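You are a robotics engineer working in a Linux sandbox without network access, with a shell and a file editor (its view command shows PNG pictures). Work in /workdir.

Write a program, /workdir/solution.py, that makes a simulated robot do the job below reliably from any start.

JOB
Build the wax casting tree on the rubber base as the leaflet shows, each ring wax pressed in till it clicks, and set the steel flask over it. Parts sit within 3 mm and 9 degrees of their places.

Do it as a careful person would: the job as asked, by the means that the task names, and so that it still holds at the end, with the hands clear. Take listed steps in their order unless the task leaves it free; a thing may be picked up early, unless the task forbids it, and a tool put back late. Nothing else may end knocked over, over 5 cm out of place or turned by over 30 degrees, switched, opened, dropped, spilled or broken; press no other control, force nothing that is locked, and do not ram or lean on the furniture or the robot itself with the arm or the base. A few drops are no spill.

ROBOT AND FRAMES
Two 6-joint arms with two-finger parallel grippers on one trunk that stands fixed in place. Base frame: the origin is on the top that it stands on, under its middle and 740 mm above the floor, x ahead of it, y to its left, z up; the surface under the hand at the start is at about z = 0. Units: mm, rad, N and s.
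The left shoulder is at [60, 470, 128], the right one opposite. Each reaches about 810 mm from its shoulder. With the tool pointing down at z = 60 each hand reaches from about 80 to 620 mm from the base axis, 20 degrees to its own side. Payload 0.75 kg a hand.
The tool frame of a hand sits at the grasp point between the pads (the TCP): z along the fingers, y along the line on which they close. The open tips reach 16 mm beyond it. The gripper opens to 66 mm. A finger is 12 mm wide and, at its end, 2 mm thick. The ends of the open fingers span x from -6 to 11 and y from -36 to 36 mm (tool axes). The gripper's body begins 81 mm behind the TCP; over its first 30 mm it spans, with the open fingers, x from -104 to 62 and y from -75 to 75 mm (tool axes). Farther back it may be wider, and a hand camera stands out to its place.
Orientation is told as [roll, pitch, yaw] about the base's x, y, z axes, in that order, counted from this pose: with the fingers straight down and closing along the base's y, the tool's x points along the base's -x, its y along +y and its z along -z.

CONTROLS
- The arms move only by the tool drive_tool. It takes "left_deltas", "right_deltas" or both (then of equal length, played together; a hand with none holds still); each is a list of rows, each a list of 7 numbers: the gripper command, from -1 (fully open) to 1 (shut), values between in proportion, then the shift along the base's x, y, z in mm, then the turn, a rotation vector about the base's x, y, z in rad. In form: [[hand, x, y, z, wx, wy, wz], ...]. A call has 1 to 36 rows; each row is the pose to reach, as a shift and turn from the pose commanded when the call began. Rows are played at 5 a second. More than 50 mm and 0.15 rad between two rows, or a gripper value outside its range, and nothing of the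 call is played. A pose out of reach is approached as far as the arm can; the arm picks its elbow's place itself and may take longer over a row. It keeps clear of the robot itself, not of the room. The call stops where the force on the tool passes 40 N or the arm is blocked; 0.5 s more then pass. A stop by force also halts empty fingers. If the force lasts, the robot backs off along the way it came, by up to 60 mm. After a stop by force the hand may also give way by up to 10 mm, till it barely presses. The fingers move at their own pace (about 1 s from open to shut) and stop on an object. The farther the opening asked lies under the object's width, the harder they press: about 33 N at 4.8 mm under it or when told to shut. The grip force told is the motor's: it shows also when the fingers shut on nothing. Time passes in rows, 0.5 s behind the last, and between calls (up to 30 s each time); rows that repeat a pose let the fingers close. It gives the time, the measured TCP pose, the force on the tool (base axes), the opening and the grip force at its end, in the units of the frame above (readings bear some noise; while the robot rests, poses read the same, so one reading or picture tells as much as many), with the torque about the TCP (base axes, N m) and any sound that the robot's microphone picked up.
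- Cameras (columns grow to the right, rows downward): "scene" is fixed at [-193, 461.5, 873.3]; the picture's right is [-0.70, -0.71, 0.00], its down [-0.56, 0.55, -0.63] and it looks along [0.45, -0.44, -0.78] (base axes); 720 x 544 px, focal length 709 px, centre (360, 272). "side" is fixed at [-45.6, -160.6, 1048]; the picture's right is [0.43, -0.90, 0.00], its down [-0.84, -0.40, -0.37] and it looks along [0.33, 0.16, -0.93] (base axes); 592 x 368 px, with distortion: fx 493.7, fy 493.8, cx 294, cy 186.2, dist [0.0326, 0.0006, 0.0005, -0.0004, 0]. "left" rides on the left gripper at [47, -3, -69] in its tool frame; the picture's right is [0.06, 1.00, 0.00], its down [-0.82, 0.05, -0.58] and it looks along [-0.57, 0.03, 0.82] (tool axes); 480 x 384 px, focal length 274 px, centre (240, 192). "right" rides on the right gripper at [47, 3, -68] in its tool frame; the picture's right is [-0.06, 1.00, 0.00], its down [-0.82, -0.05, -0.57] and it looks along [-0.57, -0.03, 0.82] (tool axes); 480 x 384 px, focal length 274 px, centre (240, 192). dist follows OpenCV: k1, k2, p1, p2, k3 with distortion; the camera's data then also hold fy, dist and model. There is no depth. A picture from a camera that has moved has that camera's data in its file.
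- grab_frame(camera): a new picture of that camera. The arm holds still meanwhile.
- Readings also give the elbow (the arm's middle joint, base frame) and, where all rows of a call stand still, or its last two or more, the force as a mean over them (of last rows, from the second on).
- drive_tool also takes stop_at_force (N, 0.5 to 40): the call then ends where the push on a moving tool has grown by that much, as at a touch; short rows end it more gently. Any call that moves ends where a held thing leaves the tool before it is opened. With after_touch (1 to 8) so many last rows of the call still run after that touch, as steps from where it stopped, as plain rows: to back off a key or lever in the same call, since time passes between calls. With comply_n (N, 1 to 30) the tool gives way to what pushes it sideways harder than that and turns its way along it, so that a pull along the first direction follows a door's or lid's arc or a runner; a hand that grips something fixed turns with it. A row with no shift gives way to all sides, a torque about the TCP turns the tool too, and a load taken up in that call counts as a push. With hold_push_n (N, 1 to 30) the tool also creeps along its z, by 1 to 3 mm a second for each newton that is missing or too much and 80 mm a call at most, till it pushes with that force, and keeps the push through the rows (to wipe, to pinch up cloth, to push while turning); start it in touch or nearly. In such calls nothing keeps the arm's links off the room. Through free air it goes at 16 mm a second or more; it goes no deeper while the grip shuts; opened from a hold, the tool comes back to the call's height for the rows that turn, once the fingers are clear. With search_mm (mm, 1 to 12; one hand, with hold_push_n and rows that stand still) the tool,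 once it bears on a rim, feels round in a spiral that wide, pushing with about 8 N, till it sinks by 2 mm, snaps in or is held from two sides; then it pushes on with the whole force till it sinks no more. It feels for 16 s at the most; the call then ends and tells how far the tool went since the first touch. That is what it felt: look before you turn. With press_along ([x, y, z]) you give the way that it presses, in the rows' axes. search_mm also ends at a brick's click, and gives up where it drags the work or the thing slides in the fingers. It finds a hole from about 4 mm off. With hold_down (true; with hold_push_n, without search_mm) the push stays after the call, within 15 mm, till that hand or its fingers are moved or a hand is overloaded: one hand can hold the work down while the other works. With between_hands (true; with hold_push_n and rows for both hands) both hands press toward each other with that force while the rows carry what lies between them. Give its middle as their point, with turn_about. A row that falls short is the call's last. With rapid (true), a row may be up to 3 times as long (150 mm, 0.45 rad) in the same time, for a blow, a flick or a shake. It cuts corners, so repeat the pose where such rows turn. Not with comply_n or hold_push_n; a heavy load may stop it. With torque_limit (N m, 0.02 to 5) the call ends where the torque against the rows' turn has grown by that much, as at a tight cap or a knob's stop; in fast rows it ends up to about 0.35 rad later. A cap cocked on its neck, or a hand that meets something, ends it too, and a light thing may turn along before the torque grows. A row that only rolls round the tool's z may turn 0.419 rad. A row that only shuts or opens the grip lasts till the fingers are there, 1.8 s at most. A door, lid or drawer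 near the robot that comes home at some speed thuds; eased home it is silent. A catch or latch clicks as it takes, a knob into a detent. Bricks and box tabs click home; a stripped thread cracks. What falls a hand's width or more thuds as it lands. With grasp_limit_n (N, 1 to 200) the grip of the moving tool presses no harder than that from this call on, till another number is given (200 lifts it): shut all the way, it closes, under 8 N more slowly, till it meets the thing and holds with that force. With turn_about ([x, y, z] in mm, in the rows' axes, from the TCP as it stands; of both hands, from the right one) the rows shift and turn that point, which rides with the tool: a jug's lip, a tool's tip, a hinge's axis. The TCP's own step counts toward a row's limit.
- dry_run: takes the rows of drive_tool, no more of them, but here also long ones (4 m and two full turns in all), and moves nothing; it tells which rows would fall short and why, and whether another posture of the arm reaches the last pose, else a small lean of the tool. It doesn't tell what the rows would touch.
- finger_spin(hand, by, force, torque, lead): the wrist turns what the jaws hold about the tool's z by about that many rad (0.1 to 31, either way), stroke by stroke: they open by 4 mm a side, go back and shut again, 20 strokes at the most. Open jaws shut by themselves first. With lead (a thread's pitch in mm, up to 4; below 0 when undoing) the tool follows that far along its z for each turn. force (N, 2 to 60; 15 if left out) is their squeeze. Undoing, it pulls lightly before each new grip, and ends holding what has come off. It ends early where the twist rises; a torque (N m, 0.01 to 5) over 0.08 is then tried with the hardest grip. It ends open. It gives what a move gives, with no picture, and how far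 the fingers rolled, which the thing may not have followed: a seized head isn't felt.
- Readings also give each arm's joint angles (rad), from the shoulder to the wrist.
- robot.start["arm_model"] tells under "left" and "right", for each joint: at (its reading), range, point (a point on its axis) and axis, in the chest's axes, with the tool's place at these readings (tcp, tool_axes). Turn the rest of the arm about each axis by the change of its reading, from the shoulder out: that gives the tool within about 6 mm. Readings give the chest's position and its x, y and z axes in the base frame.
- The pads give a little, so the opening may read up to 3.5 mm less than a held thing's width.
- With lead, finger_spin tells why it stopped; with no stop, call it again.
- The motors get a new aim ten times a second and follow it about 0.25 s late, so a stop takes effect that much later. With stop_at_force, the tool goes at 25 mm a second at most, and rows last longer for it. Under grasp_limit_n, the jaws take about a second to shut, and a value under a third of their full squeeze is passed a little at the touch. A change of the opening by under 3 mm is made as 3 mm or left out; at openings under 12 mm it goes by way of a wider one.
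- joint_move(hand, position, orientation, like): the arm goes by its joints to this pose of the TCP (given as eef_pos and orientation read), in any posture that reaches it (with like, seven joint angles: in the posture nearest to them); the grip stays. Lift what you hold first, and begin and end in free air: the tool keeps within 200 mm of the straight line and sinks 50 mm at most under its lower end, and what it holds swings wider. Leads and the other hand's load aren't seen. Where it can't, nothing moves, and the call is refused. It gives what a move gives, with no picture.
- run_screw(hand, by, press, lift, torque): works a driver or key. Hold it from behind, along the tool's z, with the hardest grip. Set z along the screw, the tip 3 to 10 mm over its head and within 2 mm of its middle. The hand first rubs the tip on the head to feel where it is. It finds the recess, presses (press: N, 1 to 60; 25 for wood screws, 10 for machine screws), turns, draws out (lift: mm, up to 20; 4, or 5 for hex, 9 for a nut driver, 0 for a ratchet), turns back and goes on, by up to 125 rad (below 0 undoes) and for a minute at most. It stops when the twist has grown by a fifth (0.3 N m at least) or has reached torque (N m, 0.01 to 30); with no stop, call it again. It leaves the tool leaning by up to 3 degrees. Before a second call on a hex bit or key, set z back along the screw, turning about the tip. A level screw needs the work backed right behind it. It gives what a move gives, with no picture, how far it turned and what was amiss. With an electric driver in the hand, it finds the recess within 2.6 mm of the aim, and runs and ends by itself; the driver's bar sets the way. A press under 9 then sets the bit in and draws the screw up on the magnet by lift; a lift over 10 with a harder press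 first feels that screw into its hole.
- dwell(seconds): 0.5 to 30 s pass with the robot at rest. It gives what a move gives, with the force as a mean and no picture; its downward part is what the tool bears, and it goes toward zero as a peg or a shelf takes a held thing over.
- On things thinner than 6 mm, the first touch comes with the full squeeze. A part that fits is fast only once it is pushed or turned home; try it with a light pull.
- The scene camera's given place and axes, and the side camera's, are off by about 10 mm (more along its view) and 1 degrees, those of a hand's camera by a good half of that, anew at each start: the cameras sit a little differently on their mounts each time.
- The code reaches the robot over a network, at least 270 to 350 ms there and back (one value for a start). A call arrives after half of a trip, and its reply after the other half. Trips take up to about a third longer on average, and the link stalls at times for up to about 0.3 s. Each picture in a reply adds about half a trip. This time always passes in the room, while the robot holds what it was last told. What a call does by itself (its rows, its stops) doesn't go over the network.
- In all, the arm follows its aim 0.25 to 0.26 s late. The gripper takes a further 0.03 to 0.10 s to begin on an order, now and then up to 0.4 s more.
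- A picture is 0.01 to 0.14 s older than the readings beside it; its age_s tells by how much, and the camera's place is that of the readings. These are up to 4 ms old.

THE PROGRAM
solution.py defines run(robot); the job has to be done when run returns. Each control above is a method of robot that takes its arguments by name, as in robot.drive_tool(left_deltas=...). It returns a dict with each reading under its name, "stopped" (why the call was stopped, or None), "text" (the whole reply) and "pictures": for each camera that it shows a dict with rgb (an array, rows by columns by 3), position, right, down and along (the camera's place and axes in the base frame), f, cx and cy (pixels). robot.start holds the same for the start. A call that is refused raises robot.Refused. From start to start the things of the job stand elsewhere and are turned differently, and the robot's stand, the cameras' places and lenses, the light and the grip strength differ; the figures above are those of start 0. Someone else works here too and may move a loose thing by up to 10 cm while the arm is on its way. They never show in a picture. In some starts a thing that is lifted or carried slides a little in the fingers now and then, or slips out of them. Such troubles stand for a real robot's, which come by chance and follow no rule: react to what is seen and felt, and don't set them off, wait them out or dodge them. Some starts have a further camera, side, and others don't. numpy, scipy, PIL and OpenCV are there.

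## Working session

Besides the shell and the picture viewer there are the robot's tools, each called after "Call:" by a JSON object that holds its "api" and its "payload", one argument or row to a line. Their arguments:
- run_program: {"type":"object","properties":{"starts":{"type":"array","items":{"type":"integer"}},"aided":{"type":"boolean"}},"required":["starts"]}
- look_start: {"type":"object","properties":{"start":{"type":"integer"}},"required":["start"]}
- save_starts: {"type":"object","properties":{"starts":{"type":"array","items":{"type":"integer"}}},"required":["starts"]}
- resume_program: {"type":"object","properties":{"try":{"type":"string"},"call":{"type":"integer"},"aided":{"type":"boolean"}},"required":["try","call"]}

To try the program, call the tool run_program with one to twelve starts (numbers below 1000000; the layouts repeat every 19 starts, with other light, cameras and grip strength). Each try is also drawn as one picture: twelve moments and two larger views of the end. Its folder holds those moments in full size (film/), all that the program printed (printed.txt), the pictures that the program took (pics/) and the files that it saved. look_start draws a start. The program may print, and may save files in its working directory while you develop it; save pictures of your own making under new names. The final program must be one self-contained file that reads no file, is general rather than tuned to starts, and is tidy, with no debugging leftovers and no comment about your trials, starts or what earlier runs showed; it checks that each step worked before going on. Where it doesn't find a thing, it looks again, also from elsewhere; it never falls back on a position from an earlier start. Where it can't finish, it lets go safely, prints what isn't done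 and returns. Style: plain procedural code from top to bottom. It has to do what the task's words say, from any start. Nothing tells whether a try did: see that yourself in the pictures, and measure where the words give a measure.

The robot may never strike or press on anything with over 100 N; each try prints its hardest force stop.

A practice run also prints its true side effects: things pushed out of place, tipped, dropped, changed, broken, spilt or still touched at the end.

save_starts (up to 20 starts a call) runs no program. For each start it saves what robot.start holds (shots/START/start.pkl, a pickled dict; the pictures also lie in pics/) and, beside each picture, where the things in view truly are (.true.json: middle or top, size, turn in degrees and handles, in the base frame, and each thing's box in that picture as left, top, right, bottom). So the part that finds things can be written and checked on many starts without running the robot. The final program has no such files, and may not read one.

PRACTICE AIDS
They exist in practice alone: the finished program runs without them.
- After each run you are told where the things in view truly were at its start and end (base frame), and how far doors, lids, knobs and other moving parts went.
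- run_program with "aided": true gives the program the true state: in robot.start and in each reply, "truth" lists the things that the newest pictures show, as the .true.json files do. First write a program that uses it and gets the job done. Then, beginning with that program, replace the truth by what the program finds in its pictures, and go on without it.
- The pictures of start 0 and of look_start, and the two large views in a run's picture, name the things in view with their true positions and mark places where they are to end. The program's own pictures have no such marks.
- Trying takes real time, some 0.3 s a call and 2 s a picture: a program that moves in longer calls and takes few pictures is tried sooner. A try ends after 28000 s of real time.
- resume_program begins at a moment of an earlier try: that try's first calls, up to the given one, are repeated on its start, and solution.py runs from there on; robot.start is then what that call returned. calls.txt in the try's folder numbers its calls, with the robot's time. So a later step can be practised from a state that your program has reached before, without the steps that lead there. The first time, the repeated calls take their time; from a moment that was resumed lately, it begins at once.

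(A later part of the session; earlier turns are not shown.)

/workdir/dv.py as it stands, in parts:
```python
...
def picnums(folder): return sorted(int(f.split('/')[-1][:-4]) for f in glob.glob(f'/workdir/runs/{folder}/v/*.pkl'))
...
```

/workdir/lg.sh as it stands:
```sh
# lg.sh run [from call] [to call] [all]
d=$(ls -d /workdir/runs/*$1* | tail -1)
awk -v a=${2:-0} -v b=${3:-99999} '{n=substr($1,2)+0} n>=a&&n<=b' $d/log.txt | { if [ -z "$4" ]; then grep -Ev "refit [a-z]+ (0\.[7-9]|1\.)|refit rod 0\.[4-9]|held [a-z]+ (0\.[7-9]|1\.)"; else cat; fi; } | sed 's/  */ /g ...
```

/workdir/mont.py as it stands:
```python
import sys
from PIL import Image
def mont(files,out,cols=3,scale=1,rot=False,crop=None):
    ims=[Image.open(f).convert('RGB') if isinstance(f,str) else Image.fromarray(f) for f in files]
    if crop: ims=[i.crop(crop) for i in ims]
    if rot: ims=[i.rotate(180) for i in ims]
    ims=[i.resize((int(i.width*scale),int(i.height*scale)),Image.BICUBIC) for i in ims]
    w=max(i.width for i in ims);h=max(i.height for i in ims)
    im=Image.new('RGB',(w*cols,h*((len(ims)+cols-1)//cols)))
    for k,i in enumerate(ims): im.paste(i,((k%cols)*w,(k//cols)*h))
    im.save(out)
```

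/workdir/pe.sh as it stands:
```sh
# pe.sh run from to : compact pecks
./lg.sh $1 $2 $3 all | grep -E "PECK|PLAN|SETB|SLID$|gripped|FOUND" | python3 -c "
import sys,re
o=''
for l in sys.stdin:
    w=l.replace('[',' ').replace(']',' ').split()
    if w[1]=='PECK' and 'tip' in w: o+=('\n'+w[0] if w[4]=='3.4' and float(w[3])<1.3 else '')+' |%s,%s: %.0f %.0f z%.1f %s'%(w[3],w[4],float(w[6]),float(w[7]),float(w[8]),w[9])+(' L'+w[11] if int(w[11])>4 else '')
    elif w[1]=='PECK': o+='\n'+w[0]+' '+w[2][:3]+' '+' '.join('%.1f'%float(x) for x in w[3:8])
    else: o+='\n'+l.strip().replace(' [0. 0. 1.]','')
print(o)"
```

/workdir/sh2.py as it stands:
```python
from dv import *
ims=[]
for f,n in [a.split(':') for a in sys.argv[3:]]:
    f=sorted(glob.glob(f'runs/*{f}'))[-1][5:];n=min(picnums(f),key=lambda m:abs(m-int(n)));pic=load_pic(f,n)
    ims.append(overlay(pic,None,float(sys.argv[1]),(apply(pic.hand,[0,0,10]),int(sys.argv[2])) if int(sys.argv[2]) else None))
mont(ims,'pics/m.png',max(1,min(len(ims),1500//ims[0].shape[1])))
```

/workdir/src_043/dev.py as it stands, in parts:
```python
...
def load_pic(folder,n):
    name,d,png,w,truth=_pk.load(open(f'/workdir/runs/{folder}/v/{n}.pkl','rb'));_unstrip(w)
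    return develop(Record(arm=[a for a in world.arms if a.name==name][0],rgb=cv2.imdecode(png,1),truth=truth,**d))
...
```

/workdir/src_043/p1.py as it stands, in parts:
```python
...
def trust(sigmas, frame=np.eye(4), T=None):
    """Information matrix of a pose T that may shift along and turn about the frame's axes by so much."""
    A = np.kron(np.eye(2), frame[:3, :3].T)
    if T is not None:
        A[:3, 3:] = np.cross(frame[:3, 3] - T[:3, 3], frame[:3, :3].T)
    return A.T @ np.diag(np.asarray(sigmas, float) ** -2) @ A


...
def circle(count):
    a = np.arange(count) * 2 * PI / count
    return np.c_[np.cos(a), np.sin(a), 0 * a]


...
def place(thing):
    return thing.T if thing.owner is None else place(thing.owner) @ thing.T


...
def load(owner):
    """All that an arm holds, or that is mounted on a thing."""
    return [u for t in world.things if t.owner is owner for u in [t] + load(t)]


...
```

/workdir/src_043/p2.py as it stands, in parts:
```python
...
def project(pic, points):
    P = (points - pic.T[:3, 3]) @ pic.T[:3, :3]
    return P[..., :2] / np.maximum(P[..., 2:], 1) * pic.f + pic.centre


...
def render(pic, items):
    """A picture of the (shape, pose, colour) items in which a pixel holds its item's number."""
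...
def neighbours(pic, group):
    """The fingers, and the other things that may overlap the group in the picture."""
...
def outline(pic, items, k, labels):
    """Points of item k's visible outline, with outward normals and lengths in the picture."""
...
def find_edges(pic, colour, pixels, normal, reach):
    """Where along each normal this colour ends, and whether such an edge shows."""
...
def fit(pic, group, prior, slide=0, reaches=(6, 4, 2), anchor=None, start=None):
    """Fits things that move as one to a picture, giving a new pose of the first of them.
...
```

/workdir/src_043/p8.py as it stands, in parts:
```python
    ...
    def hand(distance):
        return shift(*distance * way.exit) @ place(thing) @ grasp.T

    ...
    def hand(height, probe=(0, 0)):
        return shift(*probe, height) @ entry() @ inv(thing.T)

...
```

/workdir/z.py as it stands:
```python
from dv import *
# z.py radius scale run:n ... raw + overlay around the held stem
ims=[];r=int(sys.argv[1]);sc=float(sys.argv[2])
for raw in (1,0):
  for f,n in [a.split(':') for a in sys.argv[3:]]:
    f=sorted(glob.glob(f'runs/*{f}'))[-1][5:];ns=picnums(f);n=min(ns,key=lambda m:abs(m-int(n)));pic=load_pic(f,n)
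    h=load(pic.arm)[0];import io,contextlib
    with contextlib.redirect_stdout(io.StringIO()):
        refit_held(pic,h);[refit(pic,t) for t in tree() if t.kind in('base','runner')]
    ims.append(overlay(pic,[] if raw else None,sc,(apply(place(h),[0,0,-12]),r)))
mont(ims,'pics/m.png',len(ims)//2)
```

```bash
cd /workdir && ./pe.sh 043_start55 50 820 | grep -v gripped | uniq | cut -c1-190 | head -62
```

```text
#55 SETBACK the red rod does not show where it was
#68 FOUND rod racked [358.91 124.42 4. ]
#71 PLAN rod right 12 None [65.21 -143.5 6.9 ] 8.0 [0.71 -0. -0.71]
#93 rod 0.3 0.4 -6.8 0.1 -0.5
#97 PLAN runner left 14 None [65.18 -144.58 21.91] 23.4 [0.34 0.34 -0.88]
#123 run -0.5 0.6 -7.2 0.3 -0.0
#132 PLAN blue left 15 None [91.16 -129.95 50. ] 21.3 [0. 0.48 -0.88]
#156 |1.2,3.4: -0 -1 z-3.5 t3 |1.2,5.2: -0 -1 z-3.9 t2 |1.2,6.6: 0 -1 z-3.8 t2
#167 |1.2,3.4: -0 -1 z-4.2 t5 |2.4,3.4: -0 -2 z-4.4 t0
#172 PLAN blue right 29 None [79.66 -166.34 49.55] 21.3 [-0. -0.61 -0.8 ]
#196 |1.2,3.4: -1 0 z-3.4 t2 |1.2,5.3: -0 0 z-5.0 t2
#201 PLAN blue right 42 None [53. -119.22 47.35] 21.3 [-0. -0.71 -0.71]
#230 |1.2,3.4: 1 1 z-3.2 t0 |1.2,5.4: -0 0 z-6.4 t-0
#235 PLAN blue left 36 None [41.36 -157. 47.69] 21.3 [0. 0.61 -0.8 ]
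#260 SETBACK the orange runner does not show where it was
#276 |1.2,3.4: 2 3 z-1.1 t7 |2.4,3.4: -0 3 z-2.2 t3
#280 SETBACK the orange runner does not show where it was
#292 |1.2,3.4: 1 1 z-1.2 t6 |2.4,3.4: 1 1 z-1.2 t7 |3.6,3.4: 1 1 z-1.9 t3
#305 |1.2,3.4: -0 2 z-1.3 t10 |2.4,3.4: 0 2 z-1.2 t6 |3.6,3.4: -3 4 z-1.9 t-0
#317 |1.2,3.4: 1 3 z-1.5 t2 |1.2,5.4: 1 3 z-3.3 t2
#321 SETBACK the orange runner does not show where it was
#336 SETBACK the orange runner does not show where it was
#350 |1.2,3.4: -1 2 z-2.2 t6 |2.4,3.4: -0 2 z-2.1 t4 |3.6,3.4: 1 3 z-1.3 t-0
#356 SETBACK the orange runner does not show where it was
#368 |1.2,3.4: -2 1 z-2.6 t10 |2.4,3.4: -1 3 z-1.9 t1 |2.4,5.4: 2 3 z-1.5 t0 |2.4,7.4: 1 3 z-2.2 t10 |3.6,4.8: 1 3 z-2.0 t7
#385 |1.2,3.4: -1 0 z-3.0 t10 |2.4,3.4: -0 -1 z-3.3 t1 |2.4,5.4: 0 -1 z-7.4 t-1
#456 SETBACK the blue ring does not show where it was
#477 FOUND blue lying [170.54 -113.85 4. ]
#477 PLAN blue right 28 lying [180. -20. 4.] 21.3 [-0. -1. -0.]
#495 PLAN blue right 24 None [91.85 -130.42 48.03] 21.3 [-0. -0.81 -0.58]
#518 |1.2,3.4: -1 -1 z-2.1 t0 |1.2,5.4: 0 -0 z-5.7 t-0
#581 PLAN spacer right 8 None [65.26 -143.29 34.06] 17.8 [0.21 0.12 -0.97]
#603 spa 0.7 -1.2 -7.6 -0.1 -0.4
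#608 PLAN runner left 12 None [65.56 -143.9 68.04] 23.4 [-0.34 0.34 -0.88]
#637 run -0.9 1.8 -9.3 0.8 0.0
#646 PLAN green right 17 None [93.56 -128.52 96.19] 21.3 [-0. -0.81 -0.58]
#665 SLID
#668 |0.5,3.4: 1 1 z-1.9 t3 |1.7,3.4: 1 1 z-2.4 t3 |1.7,5.4: 1 1 z-5.2 t0
#675 SETBACK the green ring does not show where it was
#695 FOUND green None [131.7 -62.27 7.99]
#695 PLAN green left 19 None [89.04 -131.72 92.93] 21.3 [-0. -0.81 -0.58]
#719 |0.5,3.4: -0 -1 z-4.9 t1
#722 PLAN green left 22 lying [220. 20. 4.5] 21.3 [-0. -1. -0.]
#740 PLAN green right 16 None [79.65 -166.09 95.3 ] 21.3 [-0. -0.81 -0.58]
#766 |0.5,3.4: -1 1 z-2.3 t0 |0.5,5.4: -0 1 z-5.3 t0
#771 PLAN green right 20 lying [260. -40. 4.5] 21.3 [0. -1. 0.]
#791 PLAN green right 16 None [52.71 -118.76 93.58] 21.3 [-0. -0.81 -0.58]
#813 |0.5,3.4: 1 1 z-3.6 t1 |0.5,5.1: -0 1 z-5.0 t1
#818 SETBACK neither arm can bring the green ring to its place
#819 SETBACK neither arm can bring the green ring to its place
```

```bash
cd /workdir && ./lg.sh 043_start55 392 458 | grep -Ev "CHECK|refit rod" | cut -c1-90 | head -30; grep heard runs/043_start55/replies.txt | sed "s/drive {'\w*_deltas'://"| cut -c1-130;  sed -n '/^#658/,/^#675/p' runs/043_start55/replies.txt | sed "s/drive {'\w*_deltas'://" | cut -c1-120; ./py sh2.py .8 0 043_start55:260 043_start55:280 043_start55:450 043_start55:456 043_start55:661 043_start55:665 043_start55:672 043_start55:692
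```

```text
#396 ASKEW? blue [-0.84 -0.59 0.19 -0.86 1.34 -15.29] -12.561039222582714
#396 ASKEW? blue [1.38 1.09 -0.27 -0.76 0.8 -10.96] -8.228174015006259
#407 gripped blue 6.5 21.5 [-0.04 -0.29 -0.05 0.15 -0.06 0.02]
#409 STRAIGHTEN [2.02 0.3 0. 0. -0. 17.34]
#411 refit runner 0.50 84 [0.11 0.15 -0.06 0.19 -0.07 1.96] [0.19 0.26 -0.05 1.96]
#411 STRAIGHTEN [0.11 -0.81 -0. -0. 0. 1.87]
#413 refit runner 0.67 87 [0.18 -0.26 0.02 -0.31 0.33 1.94] [0.28 -0.24 0.35 1.94]
#413 STRAIGHTEN [-0.02 -0.11 -0. -0. 0. 0.51]
#418 ASKEW? blue [0.12 -0.53 -0.05 -0.33 1.25 0.58] 1.7678121839325285
#418 ASKEW? blue [0.76 0.45 -0.02 -0.38 1.09 -9.91] -8.71637760556631
#427 gripped blue 6.2 21.1 [0.15 -0.22 -0.79 0.01 -0.11 0.09]
#429 STRAIGHTEN [-1.23 0.3 -0. -0. 0. 7.83]
#431 STRAIGHTEN [-0.54 -1.03 -0. -0. 0. 0.02]
#433 STRAIGHTEN [-0.65 -0.57 -0. -0. 0. 0.12]
#438 ASKEW? blue [-0.02 -0.57 -0.01 -0.45 1.34 1.51] 2.6211825264594886
#438 ASKEW? blue [0.82 0.51 -0.09 -0.78 1.14 -3.3 ] -2.1822163910648045
#444 PRESS [-0.32 0.69 0.52 0.3 -0.07 0.01] [0.4 0.9 10.4] None
#445 PRESS [-0.22 1.01 0.42 0.4 -0.02 0.13] [-0.21 2.01 14.3 ] None
#446 PRESS [-0.01 0.78 0.43 0.66 -0.01 0.24] [-0.73 4.99 16.99] None
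#447 PRESS [0.14 0.34 0.3 0.53 -0.27 0.24] [-0.35 -1.5 15.5 ] None
#448 PRESS [0.22 -0.41 0.31 0.3 -0.2 -0.05] [-0.5 -3.13 18.04] None
#449 PRESS [0.2 -0.33 0.32 0.25 -0.1 0.13] [-1.05 -3.16 21.71] None
#450 PRESS [-0.26 0.12 -0.71 0.1 -0.31 0.13] [-0.43 -6.58 23.84] snap, snap
#453 ASKEW? blue [-0.44 -0.28 -0.09 -0.62 0.96 1.78] 2.731908378061405
#456 refit blue 0.00 129 [0.14 0.12 -0.16 0.03 0.01 -0. ] [0. -0. 0. 0.]
#456 SETBACK the blue ring does not show where it was 
#388 t836.4  4} [42.3, -155.6, 72.4] F[-1.4, -0.5, -2.1] o21.1 g12.4 {'heard': 'thud'}
#450 t952.3  3} [72.0, -144.6, 73.3] F[0.0, -6.0, 24.1] o53.2 g0.1 {'heard': 'snap, snap'}
#577 t1228.2  3} [70.7, -148.2, 73.8] F[0.1, -0.1, 24.2] o53.4 g0.4 {'heard': 'snap'}
#578 t1229.7  3} [70.4, -148.5, 73.3] F[-0.2, 1.2, 26.7] o53.6 g1.0 {'heard': 'snap'}
#673 t1424.0  2} [78.7, -138.2, 99.8] F[-0.3, -0.8, 4.0] o31.1 g0.1 {'heard': 'thud'}
#658 t1396.5  2, 'grasp_limit_n': 7} [206.1, -243.8, 18.8] F[-1.9, -7.1, 5.2] o21.2 g6.4 
#659 t1397.8  2, 'grasp_limit_n': 12} [206.2, -243.6, 18.8] F[-2.4, -7.8, 6.1] o20.8 g11.6 
#660 t1400.2  8} [206.3, -245.1, 50.4] F[0.6, -1.6, -8.0] o20.8 g11.1 
#662 t1408.8  34} [83.4, -134.9, 141.6] F[-0.9, 2.3, 4.8] o20.8 g11.4 
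#664 t1411.9  7} [79.5, -138.5, 117.1] F[-1.1, 1.1, 4.1] o21.1 g12.3 
#666 t1414.7  4} [80.5, -137.8, 107.9] F[-1.3, -0.6, -5.3] o21.1 g12.2 
#667 t1416.9  6} [81.7, -138.9, 101.7] F[-1.2, 0.8, 5.1] o21.1 g11.8 
#669 t1419.4  4} [80.7, -139.2, 101.2] F[3.7, -6.3, 0.5] o21.1 g12.7 
#671 t1421.7  4} [79.4, -138.1, 100.8] F[0.5, 0.2, 5.5] o21.1 g12.5 
#673 t1424.0  2} [78.7, -138.2, 99.8] F[-0.3, -0.8, 4.0] o31.1 g0.1 {'heard': 'thud'}
#674 t1427.1  11} [79.6, -139.1, 135.2] F[0.4, 0.2, -6.3] o31.1 g0.1 
#676 t1430.5  8} [80.1, -140.1, 164.8] F[-0.4, 1.3, -7.0] o31.1 g0.0 
#677 t1432.6  5} [67.9, -150.8, 152.1] F[-0.3, 0.0, -5.3] o31.1 g0.1 
#678 t1434.2  2} [67.7, -150.4, 152.6] F[-0.6, 1.4, -3.9] o66.0 g0.0 
#680 t1439.5  16} [115.5, -94.8, 159.1] F[1.3, 3.3, 4.5] o66.0 g0.0 
#682 t1444.3  14} [128.9, -156.1, 148.4] F[6.0, 7.7, 0.7] o66.0 g0.0 
#684 t1452.7  31} [48.4, -129.9, 157.4] F[-0.4, 1.6, 4.1] o66.0 g0.1 
#686 t1458.9  18} [96.5, -98.4, 196.4] F[-0.2, -10.9, -4.6] o66.0 g0.0 
#688 t1461.2  4} [132.7, -61.1, 128.9] F[0.2, 0.3, 3.8] o66.0 g0.1 
#690 t1466.4  18} [188.6, -33.5, 104.0] F[-8.4, -18.0, -2.3] o66.0 g0.1 
#692 t1469.6  9} [186.7, -99.1, 95.1] F[7.6, 8.3, -1.9] o66.0 g0.0 
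#694 t1477.0  28} [46.1, -116.2, 151.0] F[-0.7, 0.5, 4.7] o66.0 g0.0 
#696 t1482.2  2} [345.6, 447.4, 257.5] F[-0.3, 0.4, -1.0] o32.8 g0.0 
#697 t1487.2  20} [342.5, -457.8, 251.0] F[-0.3, 0.1, -7.0] o66.0 g0.2 
#698 t1492.2  20} [306.0, 9.5, 76.0] F[1.8, -1.5, 4.8] o32.8 g0.1 
#700 t1495.3  8} [304.2, 11.4, 44.0] F[-0.4, 0.3, 3.2] o32.8 g0.0 
#701 t1496.8  3} [305.8, 10.5, 41.2] F[-3.8, 6.4, 1.5] o32.8 g0.0 
#703 t1499.0  4} [304.9, 9.8, 27.7] F[-1.0, 2.6, 3.6] o32.8 g0.0 
#704 t1500.5  3} [307.2, 8.7, 32.3] F[7.0, -8.3, -4.4] o32.8 g0.1 
#705 t1502.0  3} [306.3, 8.6, 31.0] F[1.1, -1.2, 3.9] o32.8 g0.0 
#707 t1504.0  3} [305.5, 8.7, 26.9] F[2.3, -1.5, 4.3] o32.8 g0.0 
#708 t1506.6  2, 'grasp_limit_n': 7} [304.8, 9.2, 26.7] F[-2.0, 1.1, 5.6] o21.2 g6.1 
#709 t1507.9  2, 'grasp_limit_n': 12} [304.7, 9.1, 26.7] F[2.9, -1.0, 6.3] o20.8 g12.1 
#710 t1510.4  8} [304.4, 9.3, 60.2] F[2.3, -3.4, -6.8] o20.8 g11.2 
#712 t1516.9  24} [103.6, -126.1, 152.6] F[-6.6, 16.9, -1.0] o20.8 g11.7 
#714 t1519.8  6} [106.0, -126.4, 130.7] F[1.0, -1.5, 4.2] o20.8 g11.1 
#716 t1522.2  4} [105.1, -127.4, 121.6] F[-1.6, 2.8, 0.8] o20.8 g11.2 
#717 t1523.6  3} [105.5, -128.0, 122.3] F[3.4, -9.1, -2.8] o20.8 g11.1 
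#718 t1525.7  6} [105.3, -127.6, 113.3] F[-2.9, 6.6, 1.1] o21.1 g12.2 
#720 t1527.8  2} [105.7, -128.1, 112.9] F[-0.3, 0.7, 1.1] o31.1 g0.1 
#721 t1530.9  11} [105.1, -125.3, 145.7] F[0.0, -2.8, -6.2] o31.1 g0.1 
#723 t1538.7  2} [105.4, -125.8, 149.2] F[-0.2, -2.3, -4.6] o34.1 g0.1 
#724 t1545.6  28} [295.2, 84.7, 69.6] F[0.3, -2.5, 4.3] o34.1 g0.0 
#726 t1548.7  8} [295.0, 87.3, 37.9] F[-0.1, -1.1, 3.5] o34.1 g0.0 
#728 t1551.2  5} [295.4, 87.1, 24.1] F[0.9, -2.7, 4.5] o34.1 g0.1 
#730 t1553.3  3} [296.3, 87.6, 19.8] F[2.1, -1.7, 4.0] o34.1 g0.3 
#731 t1555.8  2, 'grasp_limit_n': 7} [294.6, 88.3, 18.9] F[-0.3, 1.2, 7.0] o21.4 g5.9 
#732 t1557.0  2, 'grasp_limit_n': 12} [294.6, 88.3, 18.9] F[-2.0, 1.5, 5.1] o20.9 g11.5 
#733 t1559.5  8} [294.1, 88.0, 51.2] F[1.1, -0.7, -6.4] o20.8 g11.3 
#735 t1565.6  23} [223.1, 12.3, 61.8] F[0.3, -2.1, 3.8] o20.8 g10.4 
#737 t1568.7  8} [220.4, 13.9, 26.3] F[-1.0, 1.3, 2.7] o20.8 g11.4 
#738 t1570.4  4} [220.6, 13.5, 21.8] F[2.3, -1.6, 3.9] o20.8 g11.6 
#739 t1571.9  2} [220.9, 13.7, 21.2] F[-0.6, 2.0, 3.3] o30.8 g0.0 
#740 t1574.5  9} [221.2, 14.7, 46.2] F[-0.4, -0.6, -6.4] o30.8 g0.1 
#741 t1577.8  2} [342.1, -458.8, 256.3] F[1.7, -0.2, 1.8] o33.1 g0.0 
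#742 t1582.5  19} [348.5, 445.5, 257.8] F[8.8, -1.2, 4.1] o30.8 g0.0 
#743 t1587.7  21} [219.8, 20.7, 69.2] F[-0.1, 3.0, 3.7] o33.1 g0.0 
#745 t1590.7  8} [222.9, 16.5, 36.5] F[0.0, 3.3, 3.7] o33.1 g0.1 
#746 t1592.2  3} [220.9, 14.4, 34.7] F[1.5, 2.0, 2.5] o33.1 g0.1 
#748 t1594.6  5} [221.0, 15.0, 22.4] F[-0.8, 0.0, 2.9] o33.1 g0.0 
#750 t1596.6  3} [221.8, 16.3, 18.7] F[-0.4, 2.4, 6.3] o33.1 g0.1 
#751 t1599.3  2, 'grasp_limit_n': 7} [221.6, 16.5, 18.7] F[-0.5, 3.0, 6.2] o21.2 g6.7 
#752 t1600.5  2, 'grasp_limit_n': 12} [221.6, 16.5, 18.7] F[-0.9, -4.4, 5.2] o20.8 g11.8 
#753 t1603.0  8} [222.1, 18.2, 51.7] F[-0.3, 0.2, -6.2] o20.8 g11.8 
#755 t1613.9  36} [93.0, -160.0, 333.9] F[-3.7, 6.7, 5.3] o20.8 g11.6 
#756 t1617.9  15} [71.3, -171.1, 141.5] F[-1.4, 0.9, 3.5] o20.8 g11.5 
#758 t1621.0  6} [65.8, -170.5, 118.0] F[-1.0, 1.8, 4.4] o21.0 g11.9 
#760 t1623.5  3} [68.3, -173.0, 114.0] F[-5.3, 5.6, -1.9] o21.1 g12.6 
#761 t1625.0  3} [68.4, -172.5, 107.0] F[-2.1, 0.4, 3.6] o21.1 g12.1 
#762 t1626.4  3} [69.4, -174.0, 107.4] F[-4.0, 7.9, -3.3] o21.1 g12.4 
#763 t1627.9  3} [69.0, -173.5, 110.2] F[0.3, -0.1, -5.7] o21.1 g11.9 
#764 t1629.4  3} [70.0, -174.3, 108.3] F[-2.7, 2.4, 2.3] o21.1 g12.0 
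#765 t1631.4  6} [69.1, -173.0, 101.5] F[-0.3, -0.8, 3.7] o21.1 g12.4 
#767 t1633.8  3} [69.0, -173.2, 98.7] F[-0.3, 0.8, 3.8] o21.1 g11.8 
#769 t1636.2  2} [69.0, -173.4, 98.2] F[-1.3, 0.2, 2.7] o31.1 g0.0 
#770 t1639.2  11} [70.2, -174.0, 132.7] F[0.0, -0.1, -6.6] o31.1 g0.0 
#772 t1645.3  2} [69.5, -173.0, 133.8] F[1.1, 0.3, -5.0] o34.1 g0.0 
#773 t1653.8  36} [436.8, -96.0, 69.4] F[2.4, 1.9, 4.6] o34.1 g0.0 
#775 t1656.9  8} [436.7, -99.6, 36.4] F[-4.8, -4.5, 0.6] o34.1 g0.0 
#777 t1659.4  5} [437.5, -98.9, 21.9] F[1.0, 1.3, 2.8] o34.1 g0.1 
#779 t1661.4  3} [437.7, -98.4, 18.5] F[2.1, 2.1, 4.1] o34.1 g0.0 
#780 t1662.8  3} [436.4, -99.1, 18.5] F[13.6, 12.7, -2.4] o34.1 g0.0 
#781 t1664.5  3} [437.1, -99.9, 19.1] F[-11.8, -10.3, -0.9] o34.1 g0.0 
#782 t1666.6  2, 'grasp_limit_n': 7} [437.5, -99.4, 19.3] F[-6.1, -7.2, 0.8] o21.4 g3.8 
#783 t1667.9  2, 'grasp_limit_n': 12} [437.1, -98.9, 19.3] F[-5.2, -6.0, 0.0] o20.8 g11.4 
#784 t1670.3  8} [437.5, -98.7, 51.4] F[-0.2, 0.8, -6.1] o20.8 g11.2 
#786 t1677.0  26} [259.5, -42.1, 60.9] F[2.2, 1.8, 4.7] o20.8 g11.2 
#788 t1680.2  9} [257.0, -43.4, 25.0] F[-1.1, -0.8, 3.2] o20.8 g11.1 
#789 t1681.9  4} [257.0, -42.5, 19.5] F[0.8, 0.9, 3.6] o20.8 g11.2 
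#790 t1683.4  2} [256.8, -42.7, 19.2] F[-0.3, 0.6, 3.5] o30.8 g0.0 
#791 t1685.8  8} [256.8, -42.7, 43.2] F[0.1, -0.5, -6.0] o30.8 g0.0 
#792 t1687.6  2} [257.2, -42.4, 44.6] F[-0.7, -1.8, -5.3] o33.8 g0.0 
#793 t1694.7  30} [262.1, -41.5, 63.3] F[0.2, 5.5, 2.5] o33.8 g0.1 
#795 t1697.5  7} [261.1, -41.1, 34.9] F[0.0, 2.2, 5.3] o33.8 g0.1 
#797 t1699.9  5} [261.6, -42.3, 22.6] F[0.5, 2.5, 3.9] o33.8 g0.1 
#799 t1702.0  3} [261.5, -42.4, 19.0] F[-1.5, 0.2, 6.5] o33.7 g0.0 
#800 t1704.5  2, 'grasp_limit_n': 7} [261.6, -41.4, 19.0] F[0.4, 1.7, 5.4] o21.4 g4.8 
#801 t1705.7  2, 'grasp_limit_n': 12} [261.6, -41.4, 19.0] F[-1.0, 1.2, 5.6] o20.9 g10.8 
#802 t1708.2  8} [261.4, -41.2, 52.0] F[0.0, -1.4, -6.7] o20.8 g11.3 
#804 t1719.3  36} [34.1, -202.0, 139.3] F[3.3, -5.0, -0.5] o20.8 g10.8 
#805 t1721.0  4} [41.8, -127.5, 137.3] F[3.0, -6.5, -0.5] o20.8 g11.1 
#807 t1724.1  6} [34.1, -122.1, 117.6] F[2.3, -6.4, 1.5] o21.1 g11.8 
#809 t1726.6  4} [40.6, -125.4, 112.9] F[-6.3, 6.8, -2.0] o21.1 g11.7 
#810 t1728.1  3} [40.8, -125.5, 108.0] F[-2.4, 1.5, 3.6] o21.1 g12.2 
#811 t1729.6  3} [41.3, -125.7, 108.5] F[-6.2, 8.0, -2.5] o21.1 g11.8 
#812 t1731.6  6} [42.3, -126.6, 101.3] F[-2.0, 1.3, 3.9] o21.1 g11.7 
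#814 t1733.7  3} [41.9, -125.4, 99.4] F[5.2, -6.6, 0.3] o21.1 g12.0 
#816 t1736.1  2} [41.7, -125.1, 99.6] F[2.2, -3.2, 1.3] o31.1 g0.0 
#817 t1739.2  11} [42.7, -125.8, 133.1] F[0.7, 0.7, -6.0] o31.1 g0.0 
#819 t1743.1  7} [43.3, -127.5, 163.6] F[1.3, 0.6, -7.3] o31.1 g0.0 
#820 t1753.8  27} [341.8, -458.4, 250.9] F[-1.7, 0.0, -7.0] o31.1 g0.0 
```

View /workdir/pics/m.png

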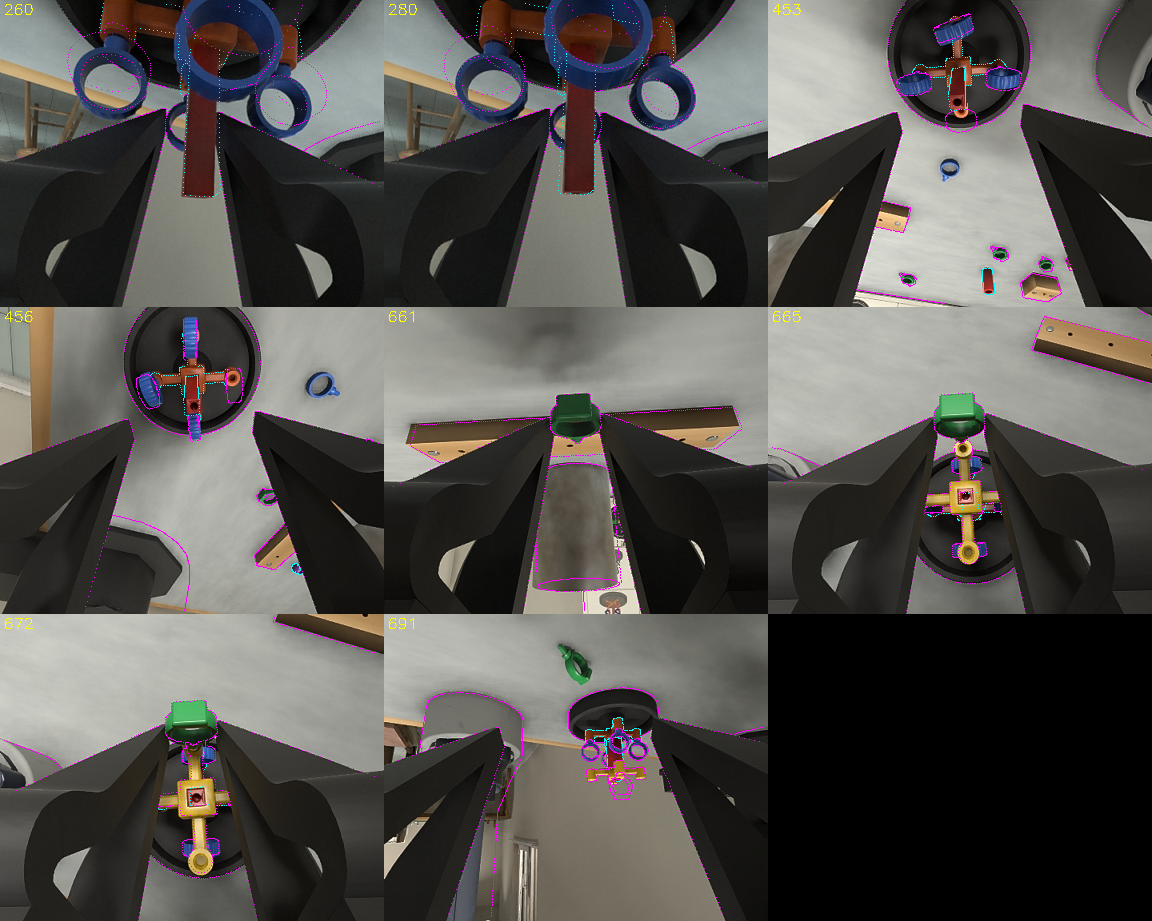

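```bash
cd /workdir; cat > rp.sh <<'E'
awk -v a=$2 -v b=$3 '{n=substr($1,2)+0} n>=a&&n<=b' $(ls -d /workdir/runs/*$1 | tail -1)/replies.txt | sed "s/ t[0-9.]* drive {'\w*_deltas'://; s/,//g" | cut -c1-130
E
chmod +x rp.sh; ./lg.sh 043_start55 658 675 all | grep -E "held|slid|SLID"; grep -E "SLID$" -A1 runs/043_*/log.txt | grep held | sed 's/  */ /g; s/runs.043_start//; s/.log.txt//'; ./py z.py 45 3 043_start55:661 043_start55:663 043_start55:665 043_start55:672 043_start55:768
```

```text
#661 held green 0.92 232 [-0.02 -0. 0.14 -0.17 0.1 -0.25]
#663 held green 0.75 234 [0.19 -0.09 -0.16 0.08 0.55 0.25]
#665 slid? 0.67 0.79 0.4
#665 SLID
#665 held green 0.79 223 [0. 0. 0. 0. 0. 0.]
#668 held green 0.77 223 [-0. 0.07 -0.08 -0.26 0.03 -0.28]
#670 held green 0.79 224 [-0.05 0.07 -0.09 0.09 -0.27 -0.04]
#672 held green 0.77 224 [-0.06 0.08 -0.09 -0.03 -0.29 -0.06]
44-#506 held green 0.80 229 [0. 0. 0. 0. 0. 0.]
46-#1045 held purple 0.93 306 [0. 0. 0. 0. 0. 0.]
53-#190 held blue 0.86 33 [0. 0. 0. 0. 0. 0.]
54-#142 held blue 0.89 193 [0. 0. 0. 0. 0. 0.]
54-#328 held blue 0.94 304 [0. 0. 0. 0. 0. 0.]
55-#665 held green 0.79 223 [0. 0. 0. 0. 0. 0.]
```

View /workdir/pics/m.png

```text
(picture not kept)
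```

```bash
cd /workdir && cat > t32.py <<'E'
from dv import *
ims=[];sc=5;r=38
for f,n in [a.split(':') for a in sys.argv[1:]]:
    f=sorted(glob.glob(f'runs/*{f}'))[-1][5:];n=min(picnums(f),key=lambda m:abs(m-int(n)));pic=load_pic(f,n);h=load(pic.arm)[0]
    res=fit(pic,[h],trust([1.5, .4, 1, .04, .06, .04],pic.hand,place(h)),0,(8,5,3,2),pic.hand@h.gripped)
    items=[(h.shape,res.T,h.colour)]+neighbours(pic,[h]);P,N,L=outline(pic,items,0,render(pic,items));px=project(pic,P)
    E,F=find_edges(pic,h.colour,px,N,2);m=((E-px)*N).sum(1);c=project(pic,res.T[:3,3]).round().astype(int)-r
    im=cv2.resize(pic.rgb[c[1]:c[1]+2*r,c[0]:c[0]+2*r],None,fx=sc,fy=sc,interpolation=cv2.INTER_CUBIC).copy()
    for p,e,f_,mm in zip(px,E,F,m):
        cv2.circle(im,((p-c+.5)*sc).astype(int),1,(255,0,255),-1)
        cv2.circle(im,((e-c+.5)*sc).astype(int),2,(0,0,255) if not f_ else (255,255,255) if abs(mm)<1.2 else (255,0,0),-1)
    print(n,'%.2f'%res.score,'median miss %.2f'%np.median(m[F]));ims.append(im)
cv2.imwrite('pics/m.png',np.hstack(ims)[...,::-1])
E
./py t32.py 043_start55:663 043_start55:665 043_start46:345 043_start44:506
```

```text
663 0.75 median miss 0.02
665 0.67 median miss 0.21
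345 0.88 median miss 0.15
506 0.69 median miss 0.21
```

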